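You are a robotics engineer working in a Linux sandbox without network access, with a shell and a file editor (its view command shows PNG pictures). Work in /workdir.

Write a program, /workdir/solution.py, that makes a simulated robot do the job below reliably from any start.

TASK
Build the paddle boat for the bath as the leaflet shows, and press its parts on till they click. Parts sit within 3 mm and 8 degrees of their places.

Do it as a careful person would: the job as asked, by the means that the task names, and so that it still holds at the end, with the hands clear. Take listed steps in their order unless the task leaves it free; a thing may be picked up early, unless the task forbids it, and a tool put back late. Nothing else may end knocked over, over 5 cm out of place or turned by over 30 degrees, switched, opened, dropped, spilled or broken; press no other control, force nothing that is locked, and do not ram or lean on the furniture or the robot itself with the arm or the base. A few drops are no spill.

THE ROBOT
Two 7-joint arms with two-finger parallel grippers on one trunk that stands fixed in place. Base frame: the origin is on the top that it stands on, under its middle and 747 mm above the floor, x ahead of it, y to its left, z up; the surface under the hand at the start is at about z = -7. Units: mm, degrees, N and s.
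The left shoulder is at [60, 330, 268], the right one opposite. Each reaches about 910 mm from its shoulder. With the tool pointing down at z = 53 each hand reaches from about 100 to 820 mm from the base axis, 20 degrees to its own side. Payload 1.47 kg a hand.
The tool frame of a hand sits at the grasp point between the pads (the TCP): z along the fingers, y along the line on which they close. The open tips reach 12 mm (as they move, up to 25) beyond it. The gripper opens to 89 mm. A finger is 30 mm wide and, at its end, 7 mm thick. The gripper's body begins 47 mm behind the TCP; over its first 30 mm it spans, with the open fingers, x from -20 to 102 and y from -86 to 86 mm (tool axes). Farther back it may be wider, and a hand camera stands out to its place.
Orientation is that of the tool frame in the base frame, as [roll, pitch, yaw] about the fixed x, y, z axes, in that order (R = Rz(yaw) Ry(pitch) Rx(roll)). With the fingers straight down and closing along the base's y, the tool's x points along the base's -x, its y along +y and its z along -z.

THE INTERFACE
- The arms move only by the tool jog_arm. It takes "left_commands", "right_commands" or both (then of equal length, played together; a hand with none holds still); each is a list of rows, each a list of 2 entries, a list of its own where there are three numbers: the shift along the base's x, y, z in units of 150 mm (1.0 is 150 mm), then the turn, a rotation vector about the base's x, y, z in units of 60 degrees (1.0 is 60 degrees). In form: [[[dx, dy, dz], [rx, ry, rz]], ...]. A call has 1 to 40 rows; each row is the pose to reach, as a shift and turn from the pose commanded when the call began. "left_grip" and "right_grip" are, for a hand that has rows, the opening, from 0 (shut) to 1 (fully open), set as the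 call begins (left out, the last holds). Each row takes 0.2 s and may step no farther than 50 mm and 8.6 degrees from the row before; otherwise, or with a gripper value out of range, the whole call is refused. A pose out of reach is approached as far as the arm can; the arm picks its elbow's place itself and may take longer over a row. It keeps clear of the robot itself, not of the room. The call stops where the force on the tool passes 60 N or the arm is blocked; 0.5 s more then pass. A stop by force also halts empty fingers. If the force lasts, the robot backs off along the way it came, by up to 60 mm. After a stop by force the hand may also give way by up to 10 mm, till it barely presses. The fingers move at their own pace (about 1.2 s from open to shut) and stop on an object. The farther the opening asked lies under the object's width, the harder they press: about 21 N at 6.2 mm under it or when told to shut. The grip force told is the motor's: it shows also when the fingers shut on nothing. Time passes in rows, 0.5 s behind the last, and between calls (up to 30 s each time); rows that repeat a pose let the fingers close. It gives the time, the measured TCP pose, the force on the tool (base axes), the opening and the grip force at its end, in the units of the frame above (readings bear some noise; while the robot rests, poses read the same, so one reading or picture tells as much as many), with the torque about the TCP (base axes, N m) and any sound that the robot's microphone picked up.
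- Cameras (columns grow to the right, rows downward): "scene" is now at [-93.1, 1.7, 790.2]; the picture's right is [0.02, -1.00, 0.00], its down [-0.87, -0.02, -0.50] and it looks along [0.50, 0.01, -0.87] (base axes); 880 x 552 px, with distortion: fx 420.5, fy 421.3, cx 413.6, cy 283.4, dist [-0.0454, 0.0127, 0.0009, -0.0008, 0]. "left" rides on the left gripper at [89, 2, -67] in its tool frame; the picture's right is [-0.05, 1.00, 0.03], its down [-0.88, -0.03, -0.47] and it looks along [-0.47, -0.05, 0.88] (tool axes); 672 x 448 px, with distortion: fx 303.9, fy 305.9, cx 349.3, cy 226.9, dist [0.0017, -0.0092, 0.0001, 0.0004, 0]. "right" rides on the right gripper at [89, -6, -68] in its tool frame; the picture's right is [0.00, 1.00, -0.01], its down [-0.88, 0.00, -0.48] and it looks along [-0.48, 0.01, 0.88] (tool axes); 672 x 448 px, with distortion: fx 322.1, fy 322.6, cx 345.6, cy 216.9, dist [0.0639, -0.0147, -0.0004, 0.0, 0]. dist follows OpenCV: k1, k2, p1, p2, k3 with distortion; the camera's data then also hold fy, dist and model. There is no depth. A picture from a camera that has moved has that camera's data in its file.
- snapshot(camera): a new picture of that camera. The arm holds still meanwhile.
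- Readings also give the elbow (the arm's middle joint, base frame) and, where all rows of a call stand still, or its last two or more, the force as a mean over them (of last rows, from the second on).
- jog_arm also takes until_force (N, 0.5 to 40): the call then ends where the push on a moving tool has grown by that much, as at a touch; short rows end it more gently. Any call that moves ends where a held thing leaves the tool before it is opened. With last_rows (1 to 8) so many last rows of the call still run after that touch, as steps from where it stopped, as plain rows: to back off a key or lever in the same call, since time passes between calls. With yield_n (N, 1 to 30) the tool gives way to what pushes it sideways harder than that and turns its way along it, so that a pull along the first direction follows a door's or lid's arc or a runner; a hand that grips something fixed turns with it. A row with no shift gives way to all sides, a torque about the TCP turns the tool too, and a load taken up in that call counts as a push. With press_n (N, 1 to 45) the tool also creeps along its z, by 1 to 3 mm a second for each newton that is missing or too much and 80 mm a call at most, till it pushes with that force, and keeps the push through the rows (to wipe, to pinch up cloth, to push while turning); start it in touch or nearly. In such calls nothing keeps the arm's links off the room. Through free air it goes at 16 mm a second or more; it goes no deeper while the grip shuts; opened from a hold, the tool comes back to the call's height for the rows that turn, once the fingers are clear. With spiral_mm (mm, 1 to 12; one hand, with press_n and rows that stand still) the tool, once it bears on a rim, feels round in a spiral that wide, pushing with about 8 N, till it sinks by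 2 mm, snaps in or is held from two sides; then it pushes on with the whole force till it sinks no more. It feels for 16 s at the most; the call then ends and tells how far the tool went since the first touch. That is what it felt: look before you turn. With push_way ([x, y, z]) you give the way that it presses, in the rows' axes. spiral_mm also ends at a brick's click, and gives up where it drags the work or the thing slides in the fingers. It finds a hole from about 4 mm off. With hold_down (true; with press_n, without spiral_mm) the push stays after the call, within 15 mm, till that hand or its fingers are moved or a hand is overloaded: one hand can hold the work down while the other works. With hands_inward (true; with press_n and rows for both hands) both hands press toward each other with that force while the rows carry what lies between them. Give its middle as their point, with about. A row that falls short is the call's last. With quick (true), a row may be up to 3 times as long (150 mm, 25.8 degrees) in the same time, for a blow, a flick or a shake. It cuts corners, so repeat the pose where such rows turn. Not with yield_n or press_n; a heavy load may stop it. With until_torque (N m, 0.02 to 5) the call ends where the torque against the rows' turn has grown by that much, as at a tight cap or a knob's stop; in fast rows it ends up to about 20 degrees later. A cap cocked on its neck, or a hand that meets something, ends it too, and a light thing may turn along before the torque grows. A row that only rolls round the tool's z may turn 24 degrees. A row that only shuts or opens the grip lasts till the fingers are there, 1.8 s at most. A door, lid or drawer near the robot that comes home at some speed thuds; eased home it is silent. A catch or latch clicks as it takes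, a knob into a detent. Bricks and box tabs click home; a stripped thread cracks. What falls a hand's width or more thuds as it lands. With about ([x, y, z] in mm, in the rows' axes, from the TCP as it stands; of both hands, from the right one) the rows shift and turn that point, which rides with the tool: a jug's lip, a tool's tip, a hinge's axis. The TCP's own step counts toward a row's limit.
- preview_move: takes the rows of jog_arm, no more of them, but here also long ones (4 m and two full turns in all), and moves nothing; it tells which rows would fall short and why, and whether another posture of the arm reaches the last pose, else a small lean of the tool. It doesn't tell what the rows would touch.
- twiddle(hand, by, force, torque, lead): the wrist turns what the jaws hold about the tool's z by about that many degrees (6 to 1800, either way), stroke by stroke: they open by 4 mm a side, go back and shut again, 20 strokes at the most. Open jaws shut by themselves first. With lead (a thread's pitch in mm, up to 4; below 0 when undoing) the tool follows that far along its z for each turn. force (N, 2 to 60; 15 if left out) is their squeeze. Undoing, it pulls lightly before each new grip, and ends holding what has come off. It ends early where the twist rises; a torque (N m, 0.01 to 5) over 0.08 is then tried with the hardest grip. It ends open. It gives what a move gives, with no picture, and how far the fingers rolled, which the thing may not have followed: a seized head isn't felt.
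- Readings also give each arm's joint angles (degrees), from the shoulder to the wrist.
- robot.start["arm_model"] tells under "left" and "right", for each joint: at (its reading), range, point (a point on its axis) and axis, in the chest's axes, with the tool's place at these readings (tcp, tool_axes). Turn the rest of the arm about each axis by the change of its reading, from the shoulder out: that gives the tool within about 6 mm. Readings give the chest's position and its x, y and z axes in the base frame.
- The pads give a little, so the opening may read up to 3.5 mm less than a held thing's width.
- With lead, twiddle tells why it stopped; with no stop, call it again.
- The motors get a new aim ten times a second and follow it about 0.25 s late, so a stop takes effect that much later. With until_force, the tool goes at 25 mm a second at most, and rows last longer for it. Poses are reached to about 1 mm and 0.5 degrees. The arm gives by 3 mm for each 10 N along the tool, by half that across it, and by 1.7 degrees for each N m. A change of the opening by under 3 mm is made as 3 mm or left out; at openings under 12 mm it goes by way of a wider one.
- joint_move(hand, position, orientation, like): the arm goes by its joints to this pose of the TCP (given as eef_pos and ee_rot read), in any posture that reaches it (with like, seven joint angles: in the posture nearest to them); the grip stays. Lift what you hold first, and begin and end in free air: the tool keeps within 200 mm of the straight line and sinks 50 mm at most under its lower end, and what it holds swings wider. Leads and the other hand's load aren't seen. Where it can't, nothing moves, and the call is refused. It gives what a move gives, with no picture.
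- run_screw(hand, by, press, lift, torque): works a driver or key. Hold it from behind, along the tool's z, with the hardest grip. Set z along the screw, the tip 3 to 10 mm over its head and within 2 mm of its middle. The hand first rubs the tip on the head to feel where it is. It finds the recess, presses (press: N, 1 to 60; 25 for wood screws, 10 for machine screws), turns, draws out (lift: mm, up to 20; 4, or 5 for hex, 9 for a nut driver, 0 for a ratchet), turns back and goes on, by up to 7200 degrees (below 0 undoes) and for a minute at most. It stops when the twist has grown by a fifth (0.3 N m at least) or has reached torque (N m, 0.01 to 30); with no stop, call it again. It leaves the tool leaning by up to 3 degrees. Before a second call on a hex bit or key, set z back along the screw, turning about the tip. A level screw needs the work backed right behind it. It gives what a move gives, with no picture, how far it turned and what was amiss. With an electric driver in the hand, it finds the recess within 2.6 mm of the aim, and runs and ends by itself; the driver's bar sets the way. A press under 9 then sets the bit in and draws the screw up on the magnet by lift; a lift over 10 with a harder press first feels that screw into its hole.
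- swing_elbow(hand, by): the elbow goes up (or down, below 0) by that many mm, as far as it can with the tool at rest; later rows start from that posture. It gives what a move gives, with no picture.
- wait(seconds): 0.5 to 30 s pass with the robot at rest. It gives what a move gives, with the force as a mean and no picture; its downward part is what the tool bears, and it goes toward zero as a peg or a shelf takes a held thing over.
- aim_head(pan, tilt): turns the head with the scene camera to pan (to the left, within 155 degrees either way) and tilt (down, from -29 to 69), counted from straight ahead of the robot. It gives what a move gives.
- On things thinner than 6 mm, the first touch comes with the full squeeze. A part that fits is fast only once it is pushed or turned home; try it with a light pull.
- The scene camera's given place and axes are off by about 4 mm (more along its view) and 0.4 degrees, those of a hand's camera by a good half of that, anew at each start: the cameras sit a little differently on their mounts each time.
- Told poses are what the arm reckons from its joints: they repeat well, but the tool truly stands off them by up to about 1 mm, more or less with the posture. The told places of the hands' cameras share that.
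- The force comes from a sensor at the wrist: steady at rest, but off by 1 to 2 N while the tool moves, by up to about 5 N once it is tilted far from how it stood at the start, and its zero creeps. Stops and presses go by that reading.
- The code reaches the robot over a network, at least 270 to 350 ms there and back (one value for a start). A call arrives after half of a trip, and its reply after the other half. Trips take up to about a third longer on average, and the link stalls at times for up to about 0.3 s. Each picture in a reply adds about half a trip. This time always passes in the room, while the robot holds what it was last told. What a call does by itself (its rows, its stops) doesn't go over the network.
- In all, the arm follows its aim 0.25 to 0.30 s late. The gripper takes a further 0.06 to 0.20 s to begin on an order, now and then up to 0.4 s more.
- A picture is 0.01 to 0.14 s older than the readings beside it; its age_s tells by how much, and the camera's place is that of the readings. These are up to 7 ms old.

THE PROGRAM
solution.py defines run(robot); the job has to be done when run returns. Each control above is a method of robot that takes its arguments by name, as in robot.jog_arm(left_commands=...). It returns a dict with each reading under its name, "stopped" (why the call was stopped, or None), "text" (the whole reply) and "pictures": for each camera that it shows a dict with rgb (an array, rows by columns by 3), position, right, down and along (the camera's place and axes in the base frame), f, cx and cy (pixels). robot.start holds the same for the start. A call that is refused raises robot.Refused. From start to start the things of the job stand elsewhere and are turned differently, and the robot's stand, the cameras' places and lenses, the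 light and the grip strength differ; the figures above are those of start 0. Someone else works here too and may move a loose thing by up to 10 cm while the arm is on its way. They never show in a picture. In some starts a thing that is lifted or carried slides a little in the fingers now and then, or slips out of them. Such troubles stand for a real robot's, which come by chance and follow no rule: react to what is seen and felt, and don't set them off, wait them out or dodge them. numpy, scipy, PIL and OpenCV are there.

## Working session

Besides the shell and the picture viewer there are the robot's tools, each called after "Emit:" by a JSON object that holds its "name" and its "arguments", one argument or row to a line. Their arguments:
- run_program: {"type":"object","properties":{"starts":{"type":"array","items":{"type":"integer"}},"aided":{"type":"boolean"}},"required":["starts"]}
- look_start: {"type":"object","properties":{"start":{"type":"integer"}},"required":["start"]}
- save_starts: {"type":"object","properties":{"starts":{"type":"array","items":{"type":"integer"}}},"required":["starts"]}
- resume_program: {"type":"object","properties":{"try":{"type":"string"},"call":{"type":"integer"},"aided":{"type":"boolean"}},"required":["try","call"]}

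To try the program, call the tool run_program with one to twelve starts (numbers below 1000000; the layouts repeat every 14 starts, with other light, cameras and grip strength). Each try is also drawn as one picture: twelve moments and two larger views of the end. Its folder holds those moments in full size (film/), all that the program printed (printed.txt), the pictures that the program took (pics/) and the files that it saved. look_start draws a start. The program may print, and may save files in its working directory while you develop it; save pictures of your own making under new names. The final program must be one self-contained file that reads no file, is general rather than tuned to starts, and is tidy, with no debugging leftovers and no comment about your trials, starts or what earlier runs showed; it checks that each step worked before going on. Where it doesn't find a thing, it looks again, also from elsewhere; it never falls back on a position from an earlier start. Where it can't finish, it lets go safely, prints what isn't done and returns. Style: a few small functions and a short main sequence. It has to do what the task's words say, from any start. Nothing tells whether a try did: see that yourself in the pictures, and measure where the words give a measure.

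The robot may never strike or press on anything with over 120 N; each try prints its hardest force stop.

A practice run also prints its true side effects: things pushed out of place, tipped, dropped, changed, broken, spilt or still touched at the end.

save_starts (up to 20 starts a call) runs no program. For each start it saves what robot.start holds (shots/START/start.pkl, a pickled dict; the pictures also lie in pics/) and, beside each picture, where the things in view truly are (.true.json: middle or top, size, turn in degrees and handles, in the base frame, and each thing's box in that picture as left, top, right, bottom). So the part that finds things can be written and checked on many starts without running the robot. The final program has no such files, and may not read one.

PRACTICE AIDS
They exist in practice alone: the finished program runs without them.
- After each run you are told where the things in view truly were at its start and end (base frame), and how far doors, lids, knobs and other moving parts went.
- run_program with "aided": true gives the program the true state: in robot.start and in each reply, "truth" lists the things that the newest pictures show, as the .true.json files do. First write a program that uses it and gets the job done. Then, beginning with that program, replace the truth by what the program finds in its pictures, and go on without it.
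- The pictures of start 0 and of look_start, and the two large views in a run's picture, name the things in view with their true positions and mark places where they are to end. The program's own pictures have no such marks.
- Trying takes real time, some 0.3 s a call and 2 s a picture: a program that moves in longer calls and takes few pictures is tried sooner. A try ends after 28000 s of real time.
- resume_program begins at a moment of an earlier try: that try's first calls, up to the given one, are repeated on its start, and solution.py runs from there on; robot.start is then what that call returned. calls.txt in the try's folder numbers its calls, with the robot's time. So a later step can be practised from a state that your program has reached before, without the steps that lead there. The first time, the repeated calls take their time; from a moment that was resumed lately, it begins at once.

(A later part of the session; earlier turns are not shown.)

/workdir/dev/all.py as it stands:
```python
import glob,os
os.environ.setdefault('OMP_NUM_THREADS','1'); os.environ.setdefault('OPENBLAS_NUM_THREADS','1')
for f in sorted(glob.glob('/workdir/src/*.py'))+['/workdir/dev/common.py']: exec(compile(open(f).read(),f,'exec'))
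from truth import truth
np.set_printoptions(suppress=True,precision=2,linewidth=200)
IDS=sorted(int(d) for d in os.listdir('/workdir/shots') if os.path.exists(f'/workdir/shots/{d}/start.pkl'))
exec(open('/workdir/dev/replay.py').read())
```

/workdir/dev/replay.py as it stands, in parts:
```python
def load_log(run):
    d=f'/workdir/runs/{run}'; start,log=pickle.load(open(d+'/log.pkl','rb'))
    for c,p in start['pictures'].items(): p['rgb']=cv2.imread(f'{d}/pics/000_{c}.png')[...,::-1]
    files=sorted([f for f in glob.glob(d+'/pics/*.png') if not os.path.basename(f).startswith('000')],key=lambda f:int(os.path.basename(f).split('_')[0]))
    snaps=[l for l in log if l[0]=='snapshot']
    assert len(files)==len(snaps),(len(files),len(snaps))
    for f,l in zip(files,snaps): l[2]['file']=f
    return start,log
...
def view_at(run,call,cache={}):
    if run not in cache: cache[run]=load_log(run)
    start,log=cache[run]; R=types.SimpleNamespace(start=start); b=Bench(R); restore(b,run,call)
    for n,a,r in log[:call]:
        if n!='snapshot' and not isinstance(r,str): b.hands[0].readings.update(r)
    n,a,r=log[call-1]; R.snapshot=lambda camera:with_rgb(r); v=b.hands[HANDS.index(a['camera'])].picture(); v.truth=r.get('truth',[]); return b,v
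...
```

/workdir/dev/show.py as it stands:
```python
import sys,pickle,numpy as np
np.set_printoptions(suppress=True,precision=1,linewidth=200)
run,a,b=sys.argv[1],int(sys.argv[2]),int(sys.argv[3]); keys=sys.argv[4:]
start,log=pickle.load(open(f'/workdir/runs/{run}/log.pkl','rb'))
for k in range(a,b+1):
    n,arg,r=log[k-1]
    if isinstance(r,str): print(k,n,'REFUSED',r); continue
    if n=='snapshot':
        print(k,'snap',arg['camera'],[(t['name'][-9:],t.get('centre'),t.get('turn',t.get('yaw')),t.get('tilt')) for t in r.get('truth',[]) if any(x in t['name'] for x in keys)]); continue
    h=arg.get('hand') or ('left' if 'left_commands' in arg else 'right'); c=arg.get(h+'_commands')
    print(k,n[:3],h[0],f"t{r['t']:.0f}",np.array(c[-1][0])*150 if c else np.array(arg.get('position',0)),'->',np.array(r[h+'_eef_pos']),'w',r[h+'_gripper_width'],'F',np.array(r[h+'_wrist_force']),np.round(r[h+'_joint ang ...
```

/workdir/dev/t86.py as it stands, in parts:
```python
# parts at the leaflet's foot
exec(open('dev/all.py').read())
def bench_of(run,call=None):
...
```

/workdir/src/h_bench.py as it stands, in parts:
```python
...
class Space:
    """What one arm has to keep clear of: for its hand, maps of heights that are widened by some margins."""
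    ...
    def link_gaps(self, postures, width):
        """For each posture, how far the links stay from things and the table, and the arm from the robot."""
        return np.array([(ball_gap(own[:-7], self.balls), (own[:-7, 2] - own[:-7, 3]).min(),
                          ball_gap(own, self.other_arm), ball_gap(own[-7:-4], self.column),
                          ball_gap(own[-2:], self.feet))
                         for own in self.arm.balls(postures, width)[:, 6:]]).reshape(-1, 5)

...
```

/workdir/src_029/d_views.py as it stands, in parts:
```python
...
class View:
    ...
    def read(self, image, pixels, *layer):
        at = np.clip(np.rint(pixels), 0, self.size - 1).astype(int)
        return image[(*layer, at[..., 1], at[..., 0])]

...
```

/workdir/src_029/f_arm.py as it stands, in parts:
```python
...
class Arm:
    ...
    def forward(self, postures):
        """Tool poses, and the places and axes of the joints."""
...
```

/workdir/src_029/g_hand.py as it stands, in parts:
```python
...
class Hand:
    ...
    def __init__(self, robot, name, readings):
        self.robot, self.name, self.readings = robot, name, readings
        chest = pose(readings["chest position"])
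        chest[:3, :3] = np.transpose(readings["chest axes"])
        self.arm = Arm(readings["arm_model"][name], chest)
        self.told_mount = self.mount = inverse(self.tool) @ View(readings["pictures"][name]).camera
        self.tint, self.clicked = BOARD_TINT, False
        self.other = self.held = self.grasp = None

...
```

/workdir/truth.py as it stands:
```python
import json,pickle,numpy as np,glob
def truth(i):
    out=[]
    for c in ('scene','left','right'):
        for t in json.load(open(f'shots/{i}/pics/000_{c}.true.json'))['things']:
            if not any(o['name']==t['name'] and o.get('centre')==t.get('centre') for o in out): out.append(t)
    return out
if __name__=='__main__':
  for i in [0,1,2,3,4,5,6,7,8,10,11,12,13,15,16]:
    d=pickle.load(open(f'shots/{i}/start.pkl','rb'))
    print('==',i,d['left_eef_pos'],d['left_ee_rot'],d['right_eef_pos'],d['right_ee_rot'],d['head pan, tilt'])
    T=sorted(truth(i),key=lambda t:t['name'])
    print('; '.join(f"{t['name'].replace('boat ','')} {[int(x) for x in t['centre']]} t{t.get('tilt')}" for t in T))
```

```bash
cd /workdir; for r in 44 49 52; do echo "== $r"; grep -n -B14 -A3 "FAILED" runs/029_start$r/trace.txt | grep -v "no place" | cut -c1-190 | awk '/--/{print;next}{print}' | head -120; done | grep -v "^--$" | head -230
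```

```text
== 44
90-192      jog r [  0.5   1.3 -48.7] [-0.1 -0.1 -0.2] -> [498.2 -97.6 104.9] F [ 0.   0.2 -0.8] 41.3  
91-193    follow_held wheel 0.66 [ 0.  -0.1 -0. ] [-0.  0.  0.] err [-0.9  0.4  0.3] lean 10/10
92-193    fit_boat 0.65 [65, 65, 65] [-0.2 -0.2  0. ] [ 0.  -0.  -0.1] err [-0.7  0.   0.1] lean 0/0
93-193    aim [497.9 -98.3  79.5] True
94-195      jog r [ -0.5  -0.4 -19.4] [ 0.1 -0.2  0.3] -> [497.6 -98.2  79.7] F [ 0.   0.3 -0.5] 41.3  
95-200    fit_boat 0.62 [62, 62, 62] [ 0.1 -0.2  0. ] [-0.  0.  0.] err [-0.6  0.8  0.1] lean 0/0
96-200    check_seated wheel 0.51 [-0.1  0.3  1.1] [0. 0. 0.] err [-1.1  0.7  1.5] lean 10/0
97-200 CHECKPOINT clip
98-204    fit_boat 0.62 [62, 62, 62] [0.1 0.1 0. ] [ 0.  -0.  -0.1] err [-0.5  0.9  0.1] lean 0/0
99-204    WHEEL -0.1 err [-0.8 -0.1  0.2] lean 1/0
100-209 TAKE clip right cost 32 (2,2) lean 30/30 w 25.2 [834.  -62.8  12.6] L0 -> [301.8  69.8   5.6] L0 t 438.4
101-212    grip_part clip 0.86 [-0.  -0.1  0. ] [0. 0. 0.] err [-1.   1.1  0.6] lean 0/0
102-221    follow_held clip 0.85 [-1.   0.   0.9] [-0. -0.  0.] err [-0.8 -0.2 -0.8] lean 0/0
103-222      jog r [ -2.5   1.8 -72.9] [0.1 0.  0.2] -> [289.4  67.8 107.1] F [-16.    5.4 -16.7] 24.5  stopped in row 3 (right hand): the arm w
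104:222 FAILED something is in the way ['mount', 'carry', 'come_down', 'lower']
105-236    fit_boat 0.67 [67, 67, 67] [-0.  -0.1 -0. ] [ 0.  0. -0.] err [-0.5  0.8  0.1] lean 0/0
106-236 CHECKPOINT clip
107-240    fit_boat 0.60 [60, 60, 60] [0.  0.1 0. ] [0.  0.  0.1] err [-0.5  0.9  0.1] lean 0/0
311-691      jog l [-0.3  1.  -5.1] [0.1 0.1 0. ] -> [487.  -22.  137.7] F [-1.1  0.1 11.4] 0.0  
312-692      jog l [-2.5  2.4 -7. ] [-0.3 -0.  -0. ] -> [486.8 -21.7 137.6] F [-0.2 -1.4 19.7] 0.0  
313-693      jog l [-2.7  2.1 -7. ] [0.7 0.4 0.1] -> [486.5 -21.8 137.5] F [ 1.4 -2.7 28.1] 0.0  
314-694      jog l [-2.4  2.2 -7. ] [0.5 1.2 0. ] -> [486.8 -21.7 137.5] F [ 0.7 -2.4 36.9] 0.0  
315-695      jog l [-3.   2.2 -7. ] [0.6 0.6 0.2] -> [486.6 -21.7 137.4] F [ 4.3 -4.6 44.2] 0.0  
316-696      jog l [-2.4  1.9 -7. ] [ 0.6  0.6 -0.1] -> [486.8 -21.6 137.8] F [-0.4 -0.6  2.6] 0.0  stopped in row 1 (left hand): the arm wa
317-704      jog l [ 0.  0. -2.] [0. 0. 0.] -> [485.3 -20.7 138.3] F [ 0.1 -0.8  1.3] 0.0  
318-705      jog l [ 0.4  0.3 -3.2] [-0.2 -0.2 -0. ] -> [486.2 -21.  137.7] F [-0.3 -1.2  4.1] 0.0  
319-706      jog l [-1.1  0.9 -5.1] [ 0.1 -0.2  0.2] -> [486.3 -21.1 137.6] F [-0.1 -0.6 10.2] 0.0  
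320-707      jog l [-1.9  1.7 -7. ] [ 0.4  0.7 -0.4] -> [486.6 -21.1 137.5] F [-0.3 -1.4 19.7] 0.0  
321-708      jog l [-2.7  1.7 -7. ] [0.5 0.5 0.2] -> [486.5 -21.1 137.4] F [ 1.3 -2.8 27.4] 0.0  
322-709      jog l [-2.6  1.6 -7. ] [ 0.6  0.6 -0.2] -> [486.7 -21.5 137.3] F [-0.2 -0.7 37.5] 0.0  
323-710      jog l [-3.3  2.5 -7. ] [-0.   0.5  0.2] -> [486.4 -21.1 137.3] F [ 3.3 -3.1 44.8] 0.0  
324-711      jog l [-2.6  1.8 -7. ] [ 0.7  0.8 -0.1] -> [486.4 -21.4 137.7] F [-0.5 -0.5  3.1] 0.0  stopped in row 1 (left hand): the arm wa
325:714 FAILED the crown doesn't click ['mount', 'fit_on', 'press_home']
326-718    fit_boat 0.71 [71, 71, 71] [-2.1  1.9 -0. ] [ 0.   0.  -0.2] err [ 0.5 -0.9  0.1] lean 0/0
327-718 CHECKPOINT crown
328-730    settle crown 0.01 [-1.1 -0.3 -0.4] [0.4 3.7 0.9] err [-288.1  299.9  107. ] lean 4/180
368-858    fit_boat 0.75 [75, 75, 75] [ 0.1 -0.6  0. ] [ 0.   0.  -0.2] err [-0.1 -0.6  0.1] lean 0/0
369-859      jog l [ -0.2  -1.8 -59.2] [-0.4 -0.1 -0.4] -> [478.2  16.4 139.3] F [ 0.1 -0.4  1.4] 42.7  
370-860    follow_held roof 0.76 [-0.   0.   0.2] [ 0.  0. -0.] err [ 0.1  0.4 -0.6] lean 0/0
371-860    fit_boat 0.70 [70, 70, 70] [-0.2  0.1  0. ] [0.  0.  0.2] err [-0.3 -0.5  0.1] lean 0/0
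372-860    aim [478.5  16.4 123.4] True
373-862      jog l [ 0.1  0.1 -8.5] [ 0.1 -0.1  0.3] -> [479.   16.1 127.4] F [ 0.1 -0.3  1.3] 42.7  stopped in row 6 (left hand): the force 
374-863 SPIRAL [479.1  15.7 123.6] [0.3 0.1 2.4] 2.300000000000182 snap ''
375-869    fit_boat 0.78 [78, 78, 78] [ 1.  -1.4  0. ] [ 0.   0.  -0.1] err [-0.3 -0.9  0.1] lean 0/0
376-869 CHECKPOINT duck
377-873 TAKE duck left cost 87 (0,0) lean 0/0 w 23.1 [ 529.8 -193.9   10.9] L100 -> [ 211.7 -122.6   20.5] L100 t 1804.0
378-875    grip_part duck 0.76 [0.2 0.1 0. ] [0. 0. 0.] err [-0.1 -0.  -0.2] lean 100/100
379-884    follow_held duck 0.76 [ 0.1  0.1 -0.3] [ 0.   0.  -0.7] err [ 0.1 -0.5 -0.1] lean 100/98
380-894 TAKE duck left cost 63 (6,11) lean 70/30 w 23.1 [ 231.2 -128.5   17.8] L100 -> [ 230.4 -127.2    5.6] L0 t 1862.8
381-897    grip_part duck 0.79 [0.2 0.2 0. ] [-0.  0. -0.] err [ 0.3 -0.2  0.7] lean 100/100
382:904 FAILED it found no way there; nothing moved ['holding', 'travel', 'swing', 'call']
383-911    follow_held duck 0.54 [ 0.3  0.1 -0.1] [-0.   0.  -0.1] err [ 0.5 -0.7  0.4] lean 0/1
384-921 TAKE duck left cost 13 (0,3) lean 0/0 w 23.1 [ 231.1 -127.7   26.2] L0 -> [468.3  55.6  39.2] L0 t 1919.2
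385-923    grip_part duck 0.69 [-0.2 -0.   0. ] [0. 0. 0.] err [-0.1 -0.1  0.2] lean 0/0
== 49
66-173    follow_held ballast 0.33 [0.  0.1 0. ] [-0.  0.  0.] err [ 1.7 -0.7  1.7] lean 0/7
67-173    fit_boat 0.57 [57, 57, 18] [-2.5 -0.3  0. ] [-0. -0. -0.] err [-0.   0.1  0.6] lean 0/0
68-173    aim [318.2 146.   72.8] True
69-175      jog l [ -0.4   0.4 -26.3] [-0.5  0.2 -0.2] -> [318.8 147.   78.6] F [0.2 0.7 0.4] 24.0  stopped in row 17 (left hand): the force
70-177      jog l [ 0.4 -1.8  4.1] [ 0.2  0.1 -0.2] -> [318.3 145.2 105.5] F [ 0.   0.7 -0.8] 24.0  
71-178    follow_held ballast 0.32 [0. 0. 0.] [0. 0. 0.] err [ 1.  -0.5  1.6] lean 0/7
72-178    fit_boat 0.57 [57, 56, 6] [-3.2  2.3  0. ] [-0.  0.  0.] err [-0.2  0.4  0.6] lean 0/0
73-178    aim [315.  148.3  72.8] True
74-180      jog l [  0.1  -0.4 -26.6] [-0.2 -0.2 -0.1] -> [314.4 148.1  92. ] F [-0.1  0.7  0.2] 24.0  stopped in row 7 (left hand): the force 
75-182      jog l [ 1.3 -0.5  4.4] [-0.2 -0.2 -0.1] -> [315.1 148.  106.5] F [-0.1  0.6 -0.7] 24.0  
76-183    follow_held ballast 0.34 [0.1 0.  0. ] [-0.  0. -0.] err [ 1.  -0.8  1.4] lean 0/7
77-183    fit_boat 0.58 [57, 57, 58] [-0.   0.5  0. ] [0.  0.  0.1] err [-0.2 -0.1  0.6] lean 0/0
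78-183    aim [315.1 148.9  72.8] True
79-185      jog l [  0.2  -0.1 -25.5] [-0.2 -0.1  0.1] -> [316.6 148.9  78.8] F [-0.1  0.6 -0.1] 24.0  stopped in row 15 (left hand): the force
80:186 FAILED the ballast doesn't slide on ['mount', 'fit_on', 'slide_on']
81-199    fit_boat 0.63 [63, 63, 63] [-1.4  1.8  0. ] [ 0.   0.  -0.1] err [0.3 0.6 0.6] lean 0/0
82-199 CHECKPOINT ballast
83-211    settle ballast 0.48 [ 1.1 -3.3 -1.1] [-6.1 -4.5 -0.2] err [0.  0.  0.7] lean 1/0
278-618    follow_held ring 0.76 [ 0.1  0.1 -0. ] [0. 0. 0.] err [-0.2 -0.2  0.7] lean 0/1
279-618    fit_boat 0.71 [71, 71, 71] [-0.2 -0.1  0. ] [ 0.   0.  -0.3] err [-0.2  0.7  0.6] lean 0/0
280-619      jog l [ -0.3   0.2 -18. ] [-0.2 -0.1 -0.2] -> [315.6 128.9 156.6] F [0.1 0.3 0. ] 41.3  
281-620    follow_held ring 0.80 [-0.1 -0.   0. ] [-0.  0.  0.] err [0.6 0.2 0.6] lean 0/0
282-620    fit_boat 0.70 [70, 70, 70] [ 0.  -0.3  0. ] [ 0.  0. -0.] err [-0.2  0.4  0.6] lean 0/0
283-620    aim [315.  127.9  99.8] True
284-622      jog l [  0.1  -0.1 -49.5] [0.2 0.2 0.2] -> [315.  128.1 100.1] F [0.4 0.3 0.5] 41.3  
285-627    fit_boat 0.69 [69, 69, 69] [0.1 0.1 0. ] [ 0.  0. -0.] err [-0.1  0.6  0.6] lean 0/0
286-627    check_seated ring 0.76 [ 0.3  0.9 -1.1] [ 0.  0. -0.] err [ 0.3  1.2 -1.4] lean 0/0
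287-627 CHECKPOINT crown
288-632    settle crown 0.74 [1.4 0.3 1.2] [ 0.1 -1.2 -2.1] err [ 0.3 -0.4  1.1] lean 1/0
289-632 TAKE crown left cost 45 (12,3) lean 20/20 w 27.8 [125.2 477.6   3.6] L0 -> [315.  128.3 107.7] L0 t 1369.1
290-634    grip_part crown 0.76 [-0.2 -0.3  0. ] [0. 0. 0.] err [ 0.  -0.7  0.6] lean 0/0
291-638    width 0.0
292:638 FAILED the fingers don't hold the part ['grip_part', 'check_grip']
293-647    fit_boat 0.67 [66, 67, 66] [-0.2 -0.1  0. ] [ 0.  0. -0.] err [-0.3  0.5  0.6] lean 0/0
294-647 CHECKPOINT crown
295-659    settle crown 0.00 [-0.3 -0.7  0.4] [0.1 0.3 0.1] err [12.  57.9  1. ] lean 0/0
369-876      jog l [-2.   0.8 -3.2] [-0.2 -0.1  0. ] -> [309.6 242.2 107.8] F [-1.9  1.8 11.4] 11.6  
370-882    fit_boat 0.71 [69, 70, 71] [0.5 0.  0. ] [ 0.   0.  -0.1] err [ 0.2 -0.5  0.6] lean 0/0
371-882    HOME
372-886      jog l [-0. -0. -8.] [0 0 0] -> [308.7 245.2 140.9] F [-0.5  1.2  1.3] 0.0  stopped in row 5 (left hand): the force 
373-887      jog l [ 0.  0. -2.] [0. 0. 0.] -> [309.2 244.7 140.9] F [-0.9  1.3  4.4] 0.0  
374-888      jog l [-1.5  1.3 -3.2] [ 0.1  0.4 -0. ] -> [309.3 245.8 140.5] F [-0.7  0.9  9.8] 0.0  
375-889      jog l [-2.7  0.  -5.1] [ 0.3  0.  -0. ] -> [308.3 245.2 140.1] F [-0.5  1.  18.1] 0.0  
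376-890      jog l [-2.1  0.9 -7. ] [ 0.3  1.1 -0.8] -> [308.8 244.9 139.1] F [-2.3  2.8 30.8] 0.0 snap 
377-893 CHECKPOINT flag
378-897    settle flag 0.67 [1.7 0.3 0.5] [-1.8  0.1 -0.9] err [-0.1  0.1  1.8] lean 95/90
379-897    HANDOVER
380-897 TAKE flag left cost 0 (10,3) lean 5/90 w 23.2 [427.9 257.1  12.2] L95 -> [464.4  93.5 218.3] L0 t 2014.0
381-899    grip_part flag 0.71 [-0.2  0.   0. ] [ 0. -0. -0.] err [-0.4  0.1  2.2] lean 95/90
382-908    follow_held flag 0.73 [-0.4  0.2  0.3] [ 0.  -0.   0.1] err [-1.4 -0.9 -0.9] lean 0/5
383:920 FAILED it found no way there; nothing moved ['park', 'travel', 'swing', 'call']
384-940 TAKE flag right cost 10 (0,2) lean 0/0 w 15.3 [483.1  92.7  14.9] L0 -> [308.4 245.  105.1] L0 t 2101.3
385-942    grip_part flag 0.74 [-0.2  0.3  0. ] [0. 0. 0.] err [-1.2  0.   0.9] lean 0/0
386-950    follow_held flag 0.47 [-0.8  0.   0.9] [ 0.  -0.  -0.3] err [-0.8  0.3 -0.6] lean 0/0
== 52
12-110 TAKE flag right cost 172 (1,1) lean 1/1 w 23.7 [414.3 180.9  12.3] L91 -> [490.6 144.6  12.2] L91 t 268.9
13-114    grip_part flag 0.73 [-0.7 -0.1  0. ] [0. 0. 0.] err [-0.4 -0.3  0.3] lean 91/90
14-122    follow_held flag 0.72 [ 0.2 -0.   0. ] [-0.   0.   0.5] err [ 0.6 -0.2  0.2] lean 91/90
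15-128 TAKE hull left cost 11 (2,2) lean 20/20 w 26.9 [262.2 378.8  26.8] L0 -> [367.1 119.8   4.1] L0 t 318.2
16-133    grip_part hull 0.59 [0. 0. 0.] [0. 0. 0.] err [ 0.2 -0.2 -0.2] lean 0/0
17-141    follow_held hull 0.49 [-0.5  0.1  0.2] [0.  0.  0.1] err [ 0.3 -0.4  0.4] lean 0/0
18-143      jog l [-0.1 -1.5 -0.7] [0.1 0.1 0.1] -> [392.7 127.6  51.6] F [ 0.3 -0.4  2.5] 26.8  stopped in row 1 (left hand): the force 
19-155    fit_boat 0.64 [64, 19, 16] [-7.1  1.5  1.1] [-0.   0.  -3.4] err [ 0.7 -0.2  0.9] lean 0/0
20-159      jog l [-0. -0. -8.] [0 0 0] -> [363.9 204.8  64.1] F [ 0.  -0.5  0.5] 0.0  stopped in row 6 (left hand): the force 
21-160      jog l [ 0.  0. -2.] [0. 0. 0.] -> [364.8 204.5  64.3] F [-0.6  0.   4.5] 0.0  
22-163    level err [ 0.7 -0.2  1. ] lean 0/0
23-163 CHECKPOINT ballast
24-167 TAKE ballast left cost 16 (5,3) lean 0/0 w 24.2 [232.1 551.9  13.6] L0 -> [359.7 120.9  27.1] L0 t 404.9
25-169    grip_part ballast 0.75 [-0.2 -0.1  0. ] [0. 0. 0.] err [-0.1 -0.2  0.6] lean 0/0
26:176 FAILED the left arm is held up ['__enter__', 'holding', 'travel', 'swing']
27-185    fit_boat 0.61 [61, 61, 61] [ 0.9 -0.1  0. ] [0. 0. 0.] err [ 0.6 -0.3  1. ] lean 0/0
28-185 CHECKPOINT ballast
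29-197    settle ballast 0.02 [-0.5 -0.6  0. ] [-2.   0.9  1.6] err [ 23.9 -58.4   4.8] lean 2/90
151-435      jog r [-2.3 -2.5 -7. ] [-0.3  0.1  0.3] -> [393.4   6.9  83.1] F [-0.7 -3.5 25.2] 0.0  
152-436      jog r [-2.  -2.7 -7. ] [-0.1  0.5 -0.2] -> [393.7   6.   81.6] F [-0.8 -2.6 34.1] 0.0  
153-437      jog r [-2.4 -1.5 -7. ] [-0.3  0.4 -0.2] -> [393.5   5.5  80.9] F [-2.8 -7.2 45.8] 0.0 snap 
154-443 CHECKPOINT vent
155-449 TAKE vent left cost 102 (6,1) lean 8/8 w 33.5 [434.8 -84.5   8.8] L87 -> [404.8 370.3  14.8] L87 t 963.5
156-454    grip_part vent 0.62 [0.3 0.5 0. ] [0. 0. 0.] err [0.1 0.  0.8] lean 87/84
157-462    follow_held vent 0.50 [ 0.  -0.1 -0.1] [ 0. -0.  0.] err [1.7 0.5 1.1] lean 87/84
158-473    settle vent 0.77 [1.6 0.2 0.3] [-1.7  0.6 -1.6] err [ 0.1 -0.6  0.2] lean 88/84
159-473 TAKE vent left cost 32 (4,1) lean 48/40 w 22.5 [409.1 387.4  16. ] L88 -> [370.3 451.5   5.3] L0 t 1025.6
160-475    grip_part vent 0.81 [0.1 0.2 0. ] [-0.  0. -0.] err [ 0.2 -0.4  1. ] lean 88/84
161-483    follow_held vent 0.68 [-0.4  0.2  0.4] [ 0. -0.  0.] err [ 0.6  0.2 -0.1] lean 0/4
162-493    settle vent 0.85 [-1.2 -1.4 -0.2] [-0.3 -0.6  0.4] err [0.4 0.2 0.6] lean 1/0
163-493 TAKE vent left cost 13 (1,3) lean 0/0 w 22.5 [369.3 450.3  22.1] L0 -> [338.5  60.1  40.8] L0 t 1067.7
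164-495    grip_part vent 0.81 [-0.   0.2  0. ] [0. 0. 0.] err [0.3 0.4 1.1] lean 0/0
165:504 FAILED the vent has turned in the fingers ['take_aim', 'follow_held', 'follow_held']
166-504    follow_held vent 0.20 [0. 0. 0.] [0. 0. 0.] err [-0.5 -0.5 -0.6] lean 0/11
167-518    fit_boat 0.67 [66, 67, 66] [0.2 0.1 0. ] [ 0.   0.  -0.2] err [0.8 0.3 1. ] lean 0/0
168-518 CHECKPOINT vent
184-548      jog l [-1.1  1.1 -3.2] [ 0.   0.3 -0.3] -> [340.4  54.8  78.8] F [-1.9  0.8  9.8] 22.0  
185-549      jog l [-1.4  1.1 -2.5] [ 0.3  0.5 -0.1] -> [340.9  54.8  78.7] F [-0.1  0.3 14.2] 22.0  
186-555    fit_boat 0.62 [62, 62, 62] [ 1.1 -0.1  0. ] [0.  0.  0.2] err [ 0.4 -0.4  1. ] lean 0/0
187-555    HOME
188-559      jog l [-0. -0. -8.] [0 0 0] -> [341.3  58.9  99.5] F [-0.4  0.4  0.9] 0.0  stopped in row 5 (left hand): the force 
189-560      jog l [ 0.  0. -2.] [0. 0. 0.] -> [341.6  58.6  99.4] F [-1.4  0.9  4.4] 0.0  
190-561      jog l [-1.2  1.  -3.2] [ 0.3 -0.  -0. ] -> [341.3  58.4  99.2] F [-1.   1.2  9.2] 0.0  
191-562      jog l [-1.3  2.2 -5.1] [0.7 0.4 0. ] -> [341.3  58.6  98.5] F [-1.9  0.  17.5] 0.0  
192-563      jog l [-2.1  2.5 -7. ] [0.6 0.6 0. ] -> [341.4  58.6  97.4] F [-3.5 -0.6 28.1] 0.0 snap 
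193-566 CHECKPOINT vent
194-570 TAKE vent left cost 110 (8,4) lean 6/6 w 33.5 [381.8 -74.    8.5] L85 -> [388.4 373.   14.1] L85 t 1228.4
195-572    grip_part vent 0.71 [-0.3 -0.4  0. ] [0. 0. 0.] err [ 0.5 -0.4  0.5] lean 85/84
196-578      jog l [ 0.  0. 75.] [0 0 0] -> [381.  -61.9 107.1] F [-0.3  0.   0.1] 0.4  stopped in row 3 (left hand): the held t
197-578    width 0.4
198:578 FAILED the fingers don't hold the part ['__enter__', 'holding', 'check_grip']
199-588    fit_boat 0.68 [68, 68, 68] [0.6 0.  0. ] [0. 0. 0.] err [-0.  -0.4  1. ] lean 0/0
200-588 CHECKPOINT vent
201-599    settle vent 0.00 [-1.1 -1.4  0.1] [-0.1  0.2  2.3] err [-57.5  21.7   0.6] lean 86/84
294-830    grip_part crown 0.76 [ 0.5 -0.1  0. ] [ 0.  0. -0.] err [ 0.5 -0.4  0.7] lean 0/0
295-838    follow_held crown 0.65 [-0.2  0.1  0.5] [ 0. -0. -0.] err [ 0.7 -0.5  0.5] lean 0/0
296-838    fit_boat 0.65 [65, 65, 65] [-0.1 -0.   0. ] [0.  0.  0.1] err [ 0.  -0.2  1. ] lean 0/0
297-839      jog l [ -0.5  -0.6 -57.1] [ 0.   0.1 -0.1] -> [369.5  90.8 160. ] F [-0.3  0.5  0.4] 28.3  
298-840    follow_held crown 0.64 [-0.3  0.   0.3] [-0. -0.  0.] err [ 0.4 -0.3  0.3] lean 0/0
299-840    fit_boat 0.66 [66, 66, 66] [ 0.1 -0.3  0. ] [ 0.   0.  -0.2] err [ 0.1 -0.5  1. ] lean 0/0
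300-840    aim [370.1  90.8 143.3] True
301-842      jog l [ 0.4  0.6 -9.7] [-0.1 -0.  -0.3] -> [370.7  90.8 148.6] F [-0.7  1.6  0.7] 28.3  stopped in row 7 (left hand): the force 
302-843 SPIRAL [371.2  90.5 143.4] [-0.8  0.9  1.3] 3.400000000000091 snap ''
303-849    fit_boat 0.70 [70, 69, 70] [ 1.4 -0.8  0. ] [0.  0.  0.2] err [ 0.5 -0.3  1. ] lean 0/0
304-849 CHECKPOINT roof
305-854    settle roof 0.80 [ 0.8 -0.3 -1.7] [-0.4 -1.4 -0.5] err [ 0.8 -0.4 -0.5] lean 1/0
306-854 TAKE roof left cost 14 (1,3) lean 0/0 w 45.3 [298.8 605.6  12.2] L0 -> [373.8 132.4  97.9] L0 t 1846.4
307-856    grip_part roof 0.63 [-0.5  0.5  0. ] [0. 0. 0.] err [0.3 0.1 1.2] lean 0/0
308:863 FAILED the left arm is held up ['__enter__', 'holding', 'travel', 'swing']
309-872    fit_boat 0.69 [69, 69, 69] [0.  0.2 0. ] [ 0.  0. -0.] err [ 0.6 -0.1  1. ] lean 0/0
310-872 CHECKPOINT roof
311-884    settle roof 0.24 [ 0.4 -1.4  3.5] [-2.3  0.7 -0.5] err [-0.5  6.6  4.9] lean 2/0
323-901    fit_boat 0.70 [70, 70, 15] [ 2.4 -1.9  0. ] [0.  0.  1.4] err [ 0.7 -0.1  1. ] lean 0/0
324-901    astray [-0.3  0.1 -0.9] True
325-902      jog l [ 0.  0. -2.] [0. 0. 0.] -> [375.6 128.6 128.5] F [-0.3  3.4 11.8] 45.6  
326-903      jog l [-0.5  1.5 -3.2] [ 1.1  0.2 -1.3] -> [375.9 128.2 128.4] F [-2.9  2.1 17.5] 45.6  
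327-909    fit_boat 0.75 [75, 75, 75] [ 0.1 -1.1  0. ] [ 0.   0.  -0.4] err [-0.2 -0.2  1. ] lean 0/0
328-909    HOME
329-913      jog l [-0. -0. -8.] [0 0 0] -> [375.3 129.5 137.3] F [-0.4  0.9  0.9] 0.0  stopped in row 4 (left hand): the force 
330-914      jog l [ 0.  0. -2.] [0. 0. 0.] -> [375.6 129.3 137.2] F [-1.2  1.7  4.4] 0.0  
331-915      jog l [-1.1  0.8 -3.2] [0. 0. 0.] -> [375.4 129.4 137. ] F [-0.5  1.5  9. ] 0.0  
332-916      jog l [-1.3  1.2 -5.1] [ 0.2  0.6 -0. ] -> [376.2 129.2 136.7] F [-2.7  2.3 18.2] 0.0  
333-917      jog l [-3.7  2.2 -7. ] [ 0.1  0.1 -0. ] -> [375.5 129.9 135.6] F [-0.6  0.7 26.9] 0.0 snap 
334-920 CHECKPOINT duck
335-924 TAKE duck left cost 58 (5,5) lean 71/30 w 24.4 [415.1 618.9  18.4] L101 -> [412.8 619.2   5.3] L0 t 2002.2
336-927    grip_part duck 0.76 [0.5 0.6 0. ] [0. 0. 0.] err [0.5 0.2 1.3] lean 101/100
337:934 FAILED it found no way there; nothing moved ['holding', 'travel', 'swing', 'call']
338-941    follow_held duck 0.54 [-0.6  0.2  0.3] [ 0.   0.  -0.2] err [-0.2  0.4  0.6] lean 0/3
339-951 TAKE duck left cost 13 (1,4) lean 0/0 w 24.4 [413.3 619.5  27. ] L0 -> [377.2 172.9  40.8] L0 t 2059.8
340-953    grip_part duck 0.58 [-0.1  0.5  0. ] [ 0.  0. -0.] err [-0.   0.8  1. ] lean 0/0
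```

```bash
cd /workdir; sed -n 290,311p runs/029_start44/trace.txt | cut -c1-330; sed -n 326,345p runs/029_start44/trace.txt | cut -c1-200; python3 dev/show.py 029_start44 218 226 clip q text | cut -c1-400 | head -40; sed -n 40,66p runs/029_start49/trace.txt | cut -c1-200; sed -n 311,323p runs/029_start52/trace.txt | cut -c1-300
```

```text
655 CHECKPOINT crown
659 TAKE crown left cost 15 (1,3) lean 0/0 w 26.9 [ 404.3 -142.7   12.6] L0 -> [482.6 -16.  106.4] L0 t 1357.2
661    grip_part crown 0.65 [ 0.1 -0.2  0. ] [ 0.  0. -0.] err [ 0.4 -0.9  0.6] lean 0/0
669    follow_held crown 0.83 [-0.4  0.2 -0.1] [0. 0. 0.] err [ 0.4 -0.6 -0.2] lean 0/0
669    fit_boat 0.68 [68, 68, 68] [0.2 0.1 0. ] [0. 0. 0.] err [0.  0.1 0.1] lean 0/0
670      jog l [  0.6   0.3 -57.9] [ 0.2 -0.1 -0. ] -> [483.1 -15.8 153.5] F [ 0.1 -0.8  1.4] 27.3  
671    follow_held crown 0.78 [ 0.   0.  -0.1] [-0. -0.  0.] err [ 0.6 -0.1  0.8] lean 0/0
671    fit_boat 0.67 [67, 67, 67] [0.  0.1 0. ] [ 0.  0. -0.] err [0.1 0.1 0.1] lean 0/0
671    aim [483.1 -15.3 136.5] True
673      jog l [-0.2 -0.4 -9.7] [-0.3 -0.1  0.1] -> [483.3 -15.6 142. ] F [-0.5 -0.9  2. ] 27.3  stopped in row 5 (left hand): the force 
674 SPIRAL [481.3 -15.9 138.4] [ 1.  -2.6  9. ] 17.5  ''
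675    follow_held crown 0.79 [0. 0. 0.] [-0.  0. -0.] err [ 0.2 -0.8  0.1] lean 1/0
675    fit_boat 0.68 [68, 68, 68] [-1.1 -1.   0. ] [ 0.  0. -0.] err [ 1.  -0.8  0.1] lean 0/0
675    astray [ 0.7 -0.4 -1.9] True
676      jog l [ 0.  0. -2.] [0. 0. 0.] -> [481.4 -15.9 138.3] F [ 0.2 -2.1 11.1] 27.3  
677      jog l [-0.6  0.2 -3.2] [-0.2 -0.2  2.6] -> [481.8 -16.  138.2] F [-1.2  0.  17. ] 27.3  
678      jog l [-1.7  0.9 -3.1] [ 0.1  0.1 -0.8] -> [481.5 -16.1 138.2] F [ 0.5 -0.7 20. ] 27.3  
684    fit_boat 0.70 [70, 70, 29] [ 3.6 -4.1  0. ] [0.  0.  0.7] err [0.6 0.1 0.1] lean 0/0
684    HOME
689      jog l [ 0.  0. -2.] [0. 0. 0.] -> [485.2 -21.  138.5] F [-0.1 -0.9  1.4] 0.0  
690      jog l [ 0.7 -0.1 -3.2] [0. 0. 0.] -> [485.9 -21.5 137.6] F [-0.7 -0.3  4.6] 0.0  
691      jog l [-0.3  1.  -5.1] [0.1 0.1 0. ] -> [487.  -22.  137.7] F [-1.1  0.1 11.4] 0.0  
718    fit_boat 0.71 [71, 71, 71] [-2.1  1.9 -0. ] [ 0.   0.  -0.2] err [ 0.5 -0.9  0.1] lean 0/0
718 CHECKPOINT crown
730    settle crown 0.01 [-1.1 -0.3 -0.4] [0.4 3.7 0.9] err [-288.1  299.9  107. ] lean 4/180
730    settle crown 0.00 [ 0.5 -0.1 -0.1] [ 0.   0.  -0.4] err [-288.1  299.8  106.9] lean 0/180
734    search crown 7 0.71 err [ 0.8 -1.2  0.2] lean 179/180
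748    settle crown 0.75 [-1.   2.1 -0.8] [-1.4  0.6 -1. ] err [-0.2  0.7 -0.6] lean 179/180
748 TAKE crown right cost 218 (29,9) lean 19/70 w 26.9 [ 772.8 -320.3    5.8] L179 -> [ 350.8 -118.1   19. ] L90 t 1546.6
751    grip_part crown 0.76 [-0.1 -0.2  0. ] [0. 0. 0.] err [-0.3  0.5 -0.2] lean 179/180
761    follow_held crown 0.64 [-0.  -0.  -0.1] [-0.  0.  0.] err [-0.8  0.5  0.8] lean 90/91
763      jog r [ 0.4 -0.7 -1.2] [-0.2 -0.  -0.1] -> [ 350.2 -100.9   33.6] F [0.8 0.7 1. ] 27.6  stopped in row 1 (right hand): the force
777    settle crown 0.68 [-2.2 -1.1  0. ] [ 1.5 -0.8  1.1] err [-0.7 -0.4  0.2] lean 91/91
777 TAKE crown right cost 65 (14,21) lean 21/70 w 26.9 [ 348.3 -125.4   19.1] L91 -> [227.5  53.1   5.6] L0 t 1618.1
779    grip_part crown 0.52 [-0.2 -0.1  0. ] [0. 0. 0.] err [-0.9 -0.5  0.1] lean 91/91
788    follow_held crown 0.77 [-0.6  0.1  0.3] [ 0. -0. -0.] err [0.1 0.1 0.6] lean 0/1
804 TAKE crown right cost 15 (1,3) lean 0/0 w 26.9 [227.2  52.4  12.6] L0 -> [483.4 -18.9 106.4] L0 t 1673.6
806    grip_part crown 0.81 [-0.1  0.1  0. ] [0. 0. 0.] err [-1.  -0.5  0.6] lean 0/0
814    follow_held crown 0.75 [-0.2 -0.   0.1] [-0. -0. -0.] err [-0.4 -0.2 -0.1] lean 0/0
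814    fit_boat 0.66 [66, 66, 66] [-0.9  0.7  0. ] [0.  0.  0.3] err [-0.4 -0.3  0.1] lean 0/0
815      jog r [  0.3  -0.3 -57.3] [ 0.2 -0.1  0. ] -> [483.9 -19.6 154.5] F [0.7 0.9 0. ] 26.9  
816    follow_held crown 0.72 [-0.1 -0.   0.1] [ 0. -0.  0.] err [-1.1  0.2  0.2] lean 0/0
218 jog r t459 [ 0.  0. 75.] -> [831.6 -63.  114.8] w 25.2 F [ 0.1  0.2 -0.2] [ 21  64  -1  49 -13  40  26]   
219 joi r t462 [581.3 121.3 136.5] -> [581.8 121.4 136.6] w 25.2 F [ 0.   0.4 -0.6] [ 40  32   0 101  -1  18   8]   
220 joi r t464 [300.4  67.4 115.2] -> [303.1  66.  114.5] w 25.2 F [ 1.5 -1.5 -1.9] [ 58   0   3 153  13  -3 -12]   
221 snap right [('axle clip', [305.0, 66.0, 85.0], -31.0, 0), ('axle clip', [716.0, -128.0, 12.0], 166.0, 0)]
222 jog r t466 [ -2.5   1.8 -72.9] -> [289.4  67.8 107.1] w 24.5 F [-16.    5.4 -16.7] [ 53   0  10 154  15  -4 -13]  stopped in row 3 (right hand): the arm was blocked; the commanded pose is now the measured 
223 jog r t467 [0.  0.  8.1] -> [296.3  93.  157.8] w 25.2 F [-10.   18.3   7.2] [ 64  -4   1 150  28  -1 -27]   
224 joi r t470 [571.5 146.5 169.2] -> [571.6 146.7 169. ] w 25.2 F [-0.2  0.6 -0.7] [42 30  1 99  6 20  0]   
225 joi r t472 [831.3 -62.9 115.2] -> [830.6 -62.3 115.1] w 25.2 F [ 0.1  0.8 -0.4] [ 21  64   0  48 -14  40  26]   
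226 jog r t476 [  0.7  -0.6 -74.9] -> [831.3 -63.1  40.9] w 25.2 F [0.  0.4 0.3] [ 21  71  -2  48 -14  34  28]   
142      jog r [-0.3 -0.9 -3.2] [-0.3  0.  -0.3] -> [327.2 227.5  61.5] F [-0.1  0.   6.6] 0.0  
145    level err [-0.2 -0.4  0.6] lean 0/0
145 CHECKPOINT ballast
151    settle ballast 0.50 [-0.6  1.6  1.7] [ 3.8  3.3 -0.4] err [-0.8  0.6  0.7] lean 7/0
151    settle ballast 0.24 [-2.1  3.  -0.9] [-2.1 -2.7 -0.1] err [-0.7  0.8  2. ] lean 20/0
151    settle ballast 0.34 [-3.   2.9 -2.9] [ 7.6 -9.8 -1.9] err [-2.   2.   0.4] lean 15/0
151    settle ballast 0.49 [-0.  -0.2 -2.9] [13.8 -5.6 -1.4] err [-0.6  0.5  0.8] lean 6/0
151    settle ballast 0.28 [-0.2 -0.  -3.3] [3.9 3.9 0.7] err [-2.5  2.5  0.5] lean 3/0
151    settle ballast 0.48 [ 0.6  0.7 -2.3] [-0.2 12.8  1. ] err [-0.7  0.4  1.4] lean 8/0
151    settle ballast 0.35 [-0.5  4.4 -1. ] [-3.1  1.5  0.9] err [-2.   1.6  2.1] lean 17/0
151    settle ballast 0.29 [ 0.1 -0.2 -0.3] [0.  0.  0.3] err [-1.9  1.9  0.6] lean 0/0
151 TAKE ballast left cost 14 (1,4) lean 7/0 w 23.8 [390.2 516.6  19.6] L7 -> [322.8 144.7  24.7] L0 t 341.5
153    grip_part ballast 0.56 [0.1 0.5 0. ] [-0. -0. -0.] err [-0.6  1.1  1.6] lean 7/0
161    follow_held ballast 0.29 [0.4 0.1 0.1] [ 0. -0.  0.] err [ 1.3 -1.3  1.9] lean 0/7
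161    fit_boat 0.64 [64, 64, 64] [1.2 0.6 0. ] [0.  0.  0.1] err [-0.1  0.2  0.6] lean 0/0
162      jog l [  2.2   1.  -41. ] [ 0.  -0.1  0.3] -> [325.1 146.3 106.1] F [-0.1  0.7 -0.6] 24.0  
163    follow_held ballast 0.30 [0.1 0.1 0. ] [-0. -0.  0.] err [ 1.1 -0.7  2.1] lean 0/7
163    fit_boat 0.58 [58, 58, 58] [-0.1 -0.1  0. ] [-0. -0.  0.] err [-0.2  0.1  0.6] lean 0/0
163    aim [323.9 145.   72.8] True
165      jog l [  0.    0.5 -25.7] [-0.2  0.3  0.1] -> [324.1 145.   78.8] F [-0.1  0.7  0.4] 24.0  stopped in row 17 (left hand): the force
167      jog l [0.2 0.1 3.9] [0.1 0.  0.1] -> [323.6 145.2 105.7] F [-0.1  0.8 -0.7] 24.0  
168    follow_held ballast 0.30 [-0.  0. -0.] [-0.  0. -0.] err [ 1.7 -0.7  1.8] lean 0/7
168    fit_boat 0.60 [60, 60, 18] [-3.4  1.3  0. ] [ 0.  -0.  -0.2] err [0.4 0.4 0.6] lean 0/0
168    aim [320.6 146.3  72.8] True
170      jog l [  0.1  -0.6 -26. ] [ 0.1 -0.1 -0. ] -> [321.5 144.6  78.9] F [ 0.2  0.5 -0.2] 24.0  stopped in row 16 (left hand): the force
172      jog l [-0.6  1.6  3.4] [-0.3 -0.2 -0. ] -> [320.  146.4 105.2] F [ 0.1  0.5 -0.2] 24.0  
173    follow_held ballast 0.33 [0.  0.1 0. ] [-0.  0.  0.] err [ 1.7 -0.7  1.7] lean 0/7
884    settle roof 0.24 [ 0.4 -1.4  3.5] [-2.3  0.7 -0.5] err [-0.5  6.6  4.9] lean 2/0
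884 TAKE roof left cost 16 (2,3) lean 0/0 w 45.3 [428.4 377.2  12.2] L0 -> [373.8 132.6  97.9] L0 t 1910.2
886    grip_part roof 0.60 [-0.   0.4  0. ] [0. 0. 0.] err [0.3 0.6 1.2] lean 0/0
895    follow_held roof 0.84 [-0.2 -0.   0.5] [ 0.  0. -0.] err [ 0.1 -0.4  0.9] lean 0/0
895    fit_boat 0.73 [73, 73, 73] [0.1 0.4 0. ] [ 0.   0.  -0.1] err [0.7 0.3 1. ] lean 0/0
896      jog l [ -0.1  -0.2 -58.1] [ 0.1 -0.1 -0.2] -> [373.8 132.6 143.1] F [-0.1  0.6  0.3] 45.6  
897    follow_held roof 0.83 [-0.2 -0.   0.2] [0. 0. 0.] err [-0.  -0.1  0.3] lean 0/0
897    fit_boat 0.71 [71, 71, 71] [-0.4 -0.5  0. ] [0.  0.  0.3] err [ 0.3 -0.2  1. ] lean 0/0
897    aim [373.3 131.2 127.6] True
899      jog l [-0.3 -0.5 -9.3] [-0.  -0.2 -0. ] -> [373.6 130.6 132.1] F [-0.5  0.8  0.2] 45.6  stopped in row 7 (left hand): the force 
900 SPIRAL [375.5 129.1 128.6] [0.4 2.9 7.9] 17.5  ''
901    follow_held roof 0.47 [-0.2 -0.   0.1] [ 0.  0. -0.] err [ 0.7  0.5 -0.4] lean 0/0
901    fit_boat 0.70 [70, 70, 15] [ 2.4 -1.9  0. ] [0.  0.  1.4] err [ 0.7 -0.1  1. ] lean 0/0
```

```bash
cd /workdir; python3 dev/show.py 029_start44 672 685 crown | cut -c1-300; cat > dev/t87.py <<'E'
exec(open('dev/all.py').read())
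start,log=load_log('029_start44')
print(start['arm_model']['right']['range'])
for k in (221,222,673): print(log[k][2]['text'][:700].replace('\n','; '))
b,v=view_at('029_start44',221); h=b.hands[1]
print(Space(b,h,h.other.posture).link_gaps(np.array([h.posture,[53,0,10,154,15,-4,-13]]),25), h.arm.forward(h.posture)[1], h.other.posture)
ims=[v.rgb[...,::-1]]+[view_at('029_start44',c)[1].rgb[...,::-1] for c in (671,675,684)]
cv2.imwrite('v/a.png',np.vstack([np.hstack(ims[:2]),np.hstack(ims[2:])]))
E
python3 dev/t87.py
```

```text
672 jog l t1388 [ 0.   0.5 -7. ] -> [483.3 -14.9 146.2] w 27.3 F [-0.4 -1.   0.9]    
673 jog l t1390 [-0.2 -0.4 -9.7] -> [483.3 -15.6 142. ] w 27.3 F [-0.5 -0.9  2. ]   stopped in row 5 (left hand): the force on the tool changed by as much as was asked; the c 
674 jog l t1408 [0. 0. 0.] -> [481.3 -15.9 138.4] w 27.3 F [ 1.  -2.6  9. ]    
675 snap left [('ack crown', [481.0, -16.0, 115.0], 141.0, 0)]
676 jog l t1410 [ 0.  0. -2.] -> [481.4 -15.9 138.3] w 27.3 F [ 0.2 -2.1 11.1]    
677 jog l t1411 [-0.6  0.2 -3.2] -> [481.8 -16.  138.2] w 27.3 F [-1.2  0.  17. ]    
678 jog l t1412 [-1.7  0.9 -3.1] -> [481.5 -16.1 138.2] w 27.3 F [ 0.5 -0.7 20. ]    
679 jog l t1413 [ 2.4 -1.3  8.1] -> [481.3 -16.  138.3] w 27.3 F [-0.1 -1.9  9.7]    
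680 jog l t1415 [0. 0. 0.] -> [481.2 -15.6 138.3] w 43.0 F [-0.3 -0.6  1.3]    
681 jog l t1416 [-0.   0.   0.2] -> [480.9 -15.7 136.4] w 43.8 F [ 1.1 -1.3  5.9]    
682 jog l t1417 [ 0.  0. 75.] -> [479.4 -13.8 207.1] w 43.0 F [-0.2 -1.   1. ]    
683 jog l t1419 [0. 0. 0.] -> [479.6 -14.2 207.5] w 88.5 F [-0.3 -1.1  1.2]    
684 snap left [('ack crown', [765.0, -312.0, 12.0], -43.0, 146)]
685 jog l t1423 [0. 0. 0.] -> [479.7 -14.2 207.4] w 0.0 F [-0.2 -1.   1.3]    
[[-175.0, 175.0], [-116.0, 118.0], [-175.0, 175.0], [-3.0, 181.0], [-175.0, 175.0], [-95.0, 178.0], [-175.0, 175.0]]
t: 465.8; left_eef_pos: [371.0, 590.3, 358.9]; left_ee_rot: [-180.0, -20.1, 40.1]; left_wrist_force: [-0.7, 0.4, 0.3]; left_ft_torque: [-0.05, -0.05, -0.07]; left_gripper_width: 88.9; left_grip_force: 0.1; left_joint angles: [-38.7, -30.1, -0.9, 130.1, -0.8, 59.9, 0.8]; left_elbow: [-20.2, 266.9, 548.1]; right_eef_pos: [289.4, 67.8, 107.1]; right_ee_rot: [179.9, -29.6, 61.3]; right_wrist_force: [-16.0, 5.4, -16.7]; right_ft_torque: [0.24, -1.65, -0.76]; right_gripper_width: 24.5; right_grip_force: 27.8; right_joint angles: [52.7, 0.5, 10.4, 153.9, 15.0, -4.2, -13.4]; right_elbow: [85.0, -280.9, 561.1]; right joints allow a turn about the tool's z of: [200.0, -160.0]; chest position: [-0.1, 0.2, 268.0]; chest a
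t: 466.8; left_eef_pos: [372.7, 588.9, 359.1]; left_ee_rot: [-179.9, -20.1, 39.9]; left_wrist_force: [0.5, -0.8, 1.0]; left_ft_torque: [0.07, 0.13, 0.01]; left_gripper_width: 88.9; left_grip_force: 0.1; left_joint angles: [-38.6, -30.0, -0.7, 130.0, -0.8, 59.9, 0.9]; left_elbow: [-18.9, 266.9, 548.1]; right_eef_pos: [296.3, 93.0, 157.8]; right_ee_rot: [-179.6, -34.5, 63.9]; right_wrist_force: [-10.0, 18.3, 7.2]; right_ft_torque: [-1.81, -0.71, -0.75]; right_gripper_width: 25.2; right_grip_force: 27.9; right_joint angles: [64.4, -3.9, 0.7, 149.9, 27.7, -0.6, -26.7]; right_elbow: [74.1, -300.0, 563.9]; right joints allow a turn about the tool's z of: [230.0, -230.0]; chest position: [-0.0, -0.1, 268.0]; chest ax
t: 1407.8; left_eef_pos: [481.3, -15.9, 138.4]; left_ee_rot: [179.6, -0.3, 45.3]; left_wrist_force: [1.0, -2.6, 9.0]; left_mean force: [-0.22, -0.85, 9.08]; left_ft_torque: [0.18, 0.02, 0.01]; left_gripper_width: 27.3; left_grip_force: 27.7; left_joint angles: [39.2, 19.3, 0.3, 107.4, -0.4, 52.8, 85.0]; left_elbow: [172.9, 236.9, 526.9]; right_eef_pos: [371.1, -590.0, 358.2]; right_ee_rot: [-179.9, -19.9, -40.2]; right_wrist_force: [0.8, 0.6, 0.4]; right_mean force: [0.92, 0.62, 0.42]; right_ft_torque: [-0.06, 0.16, -0.06]; right_gripper_width: 88.5; right_grip_force: 0.0; right_joint angles: [-38.8, -29.9, -0.9, 130.0, -0.6, 60.0, 0.8]; right_elbow: [-19.0, -268.1, 548.0]; left joints allow a turn about the t
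[[ 99.79 196.66 175.   271.99 241.71]
 [ 89.45 192.01 164.33 266.43 230.87]] [[[  60.   -330.    268.  ]
  [  60.   -330.    268.  ]
  [  59.77 -330.43  561.06]
  [  85.25 -284.5   561.13]
  [ 194.71  -87.9   291.6 ]
  [ 194.71  -87.9   291.6 ]
  [ 265.36    1.53  244.66]]] [-38.7 -30.1  -0.9 130.1  -0.8  59.9   0.8]
```

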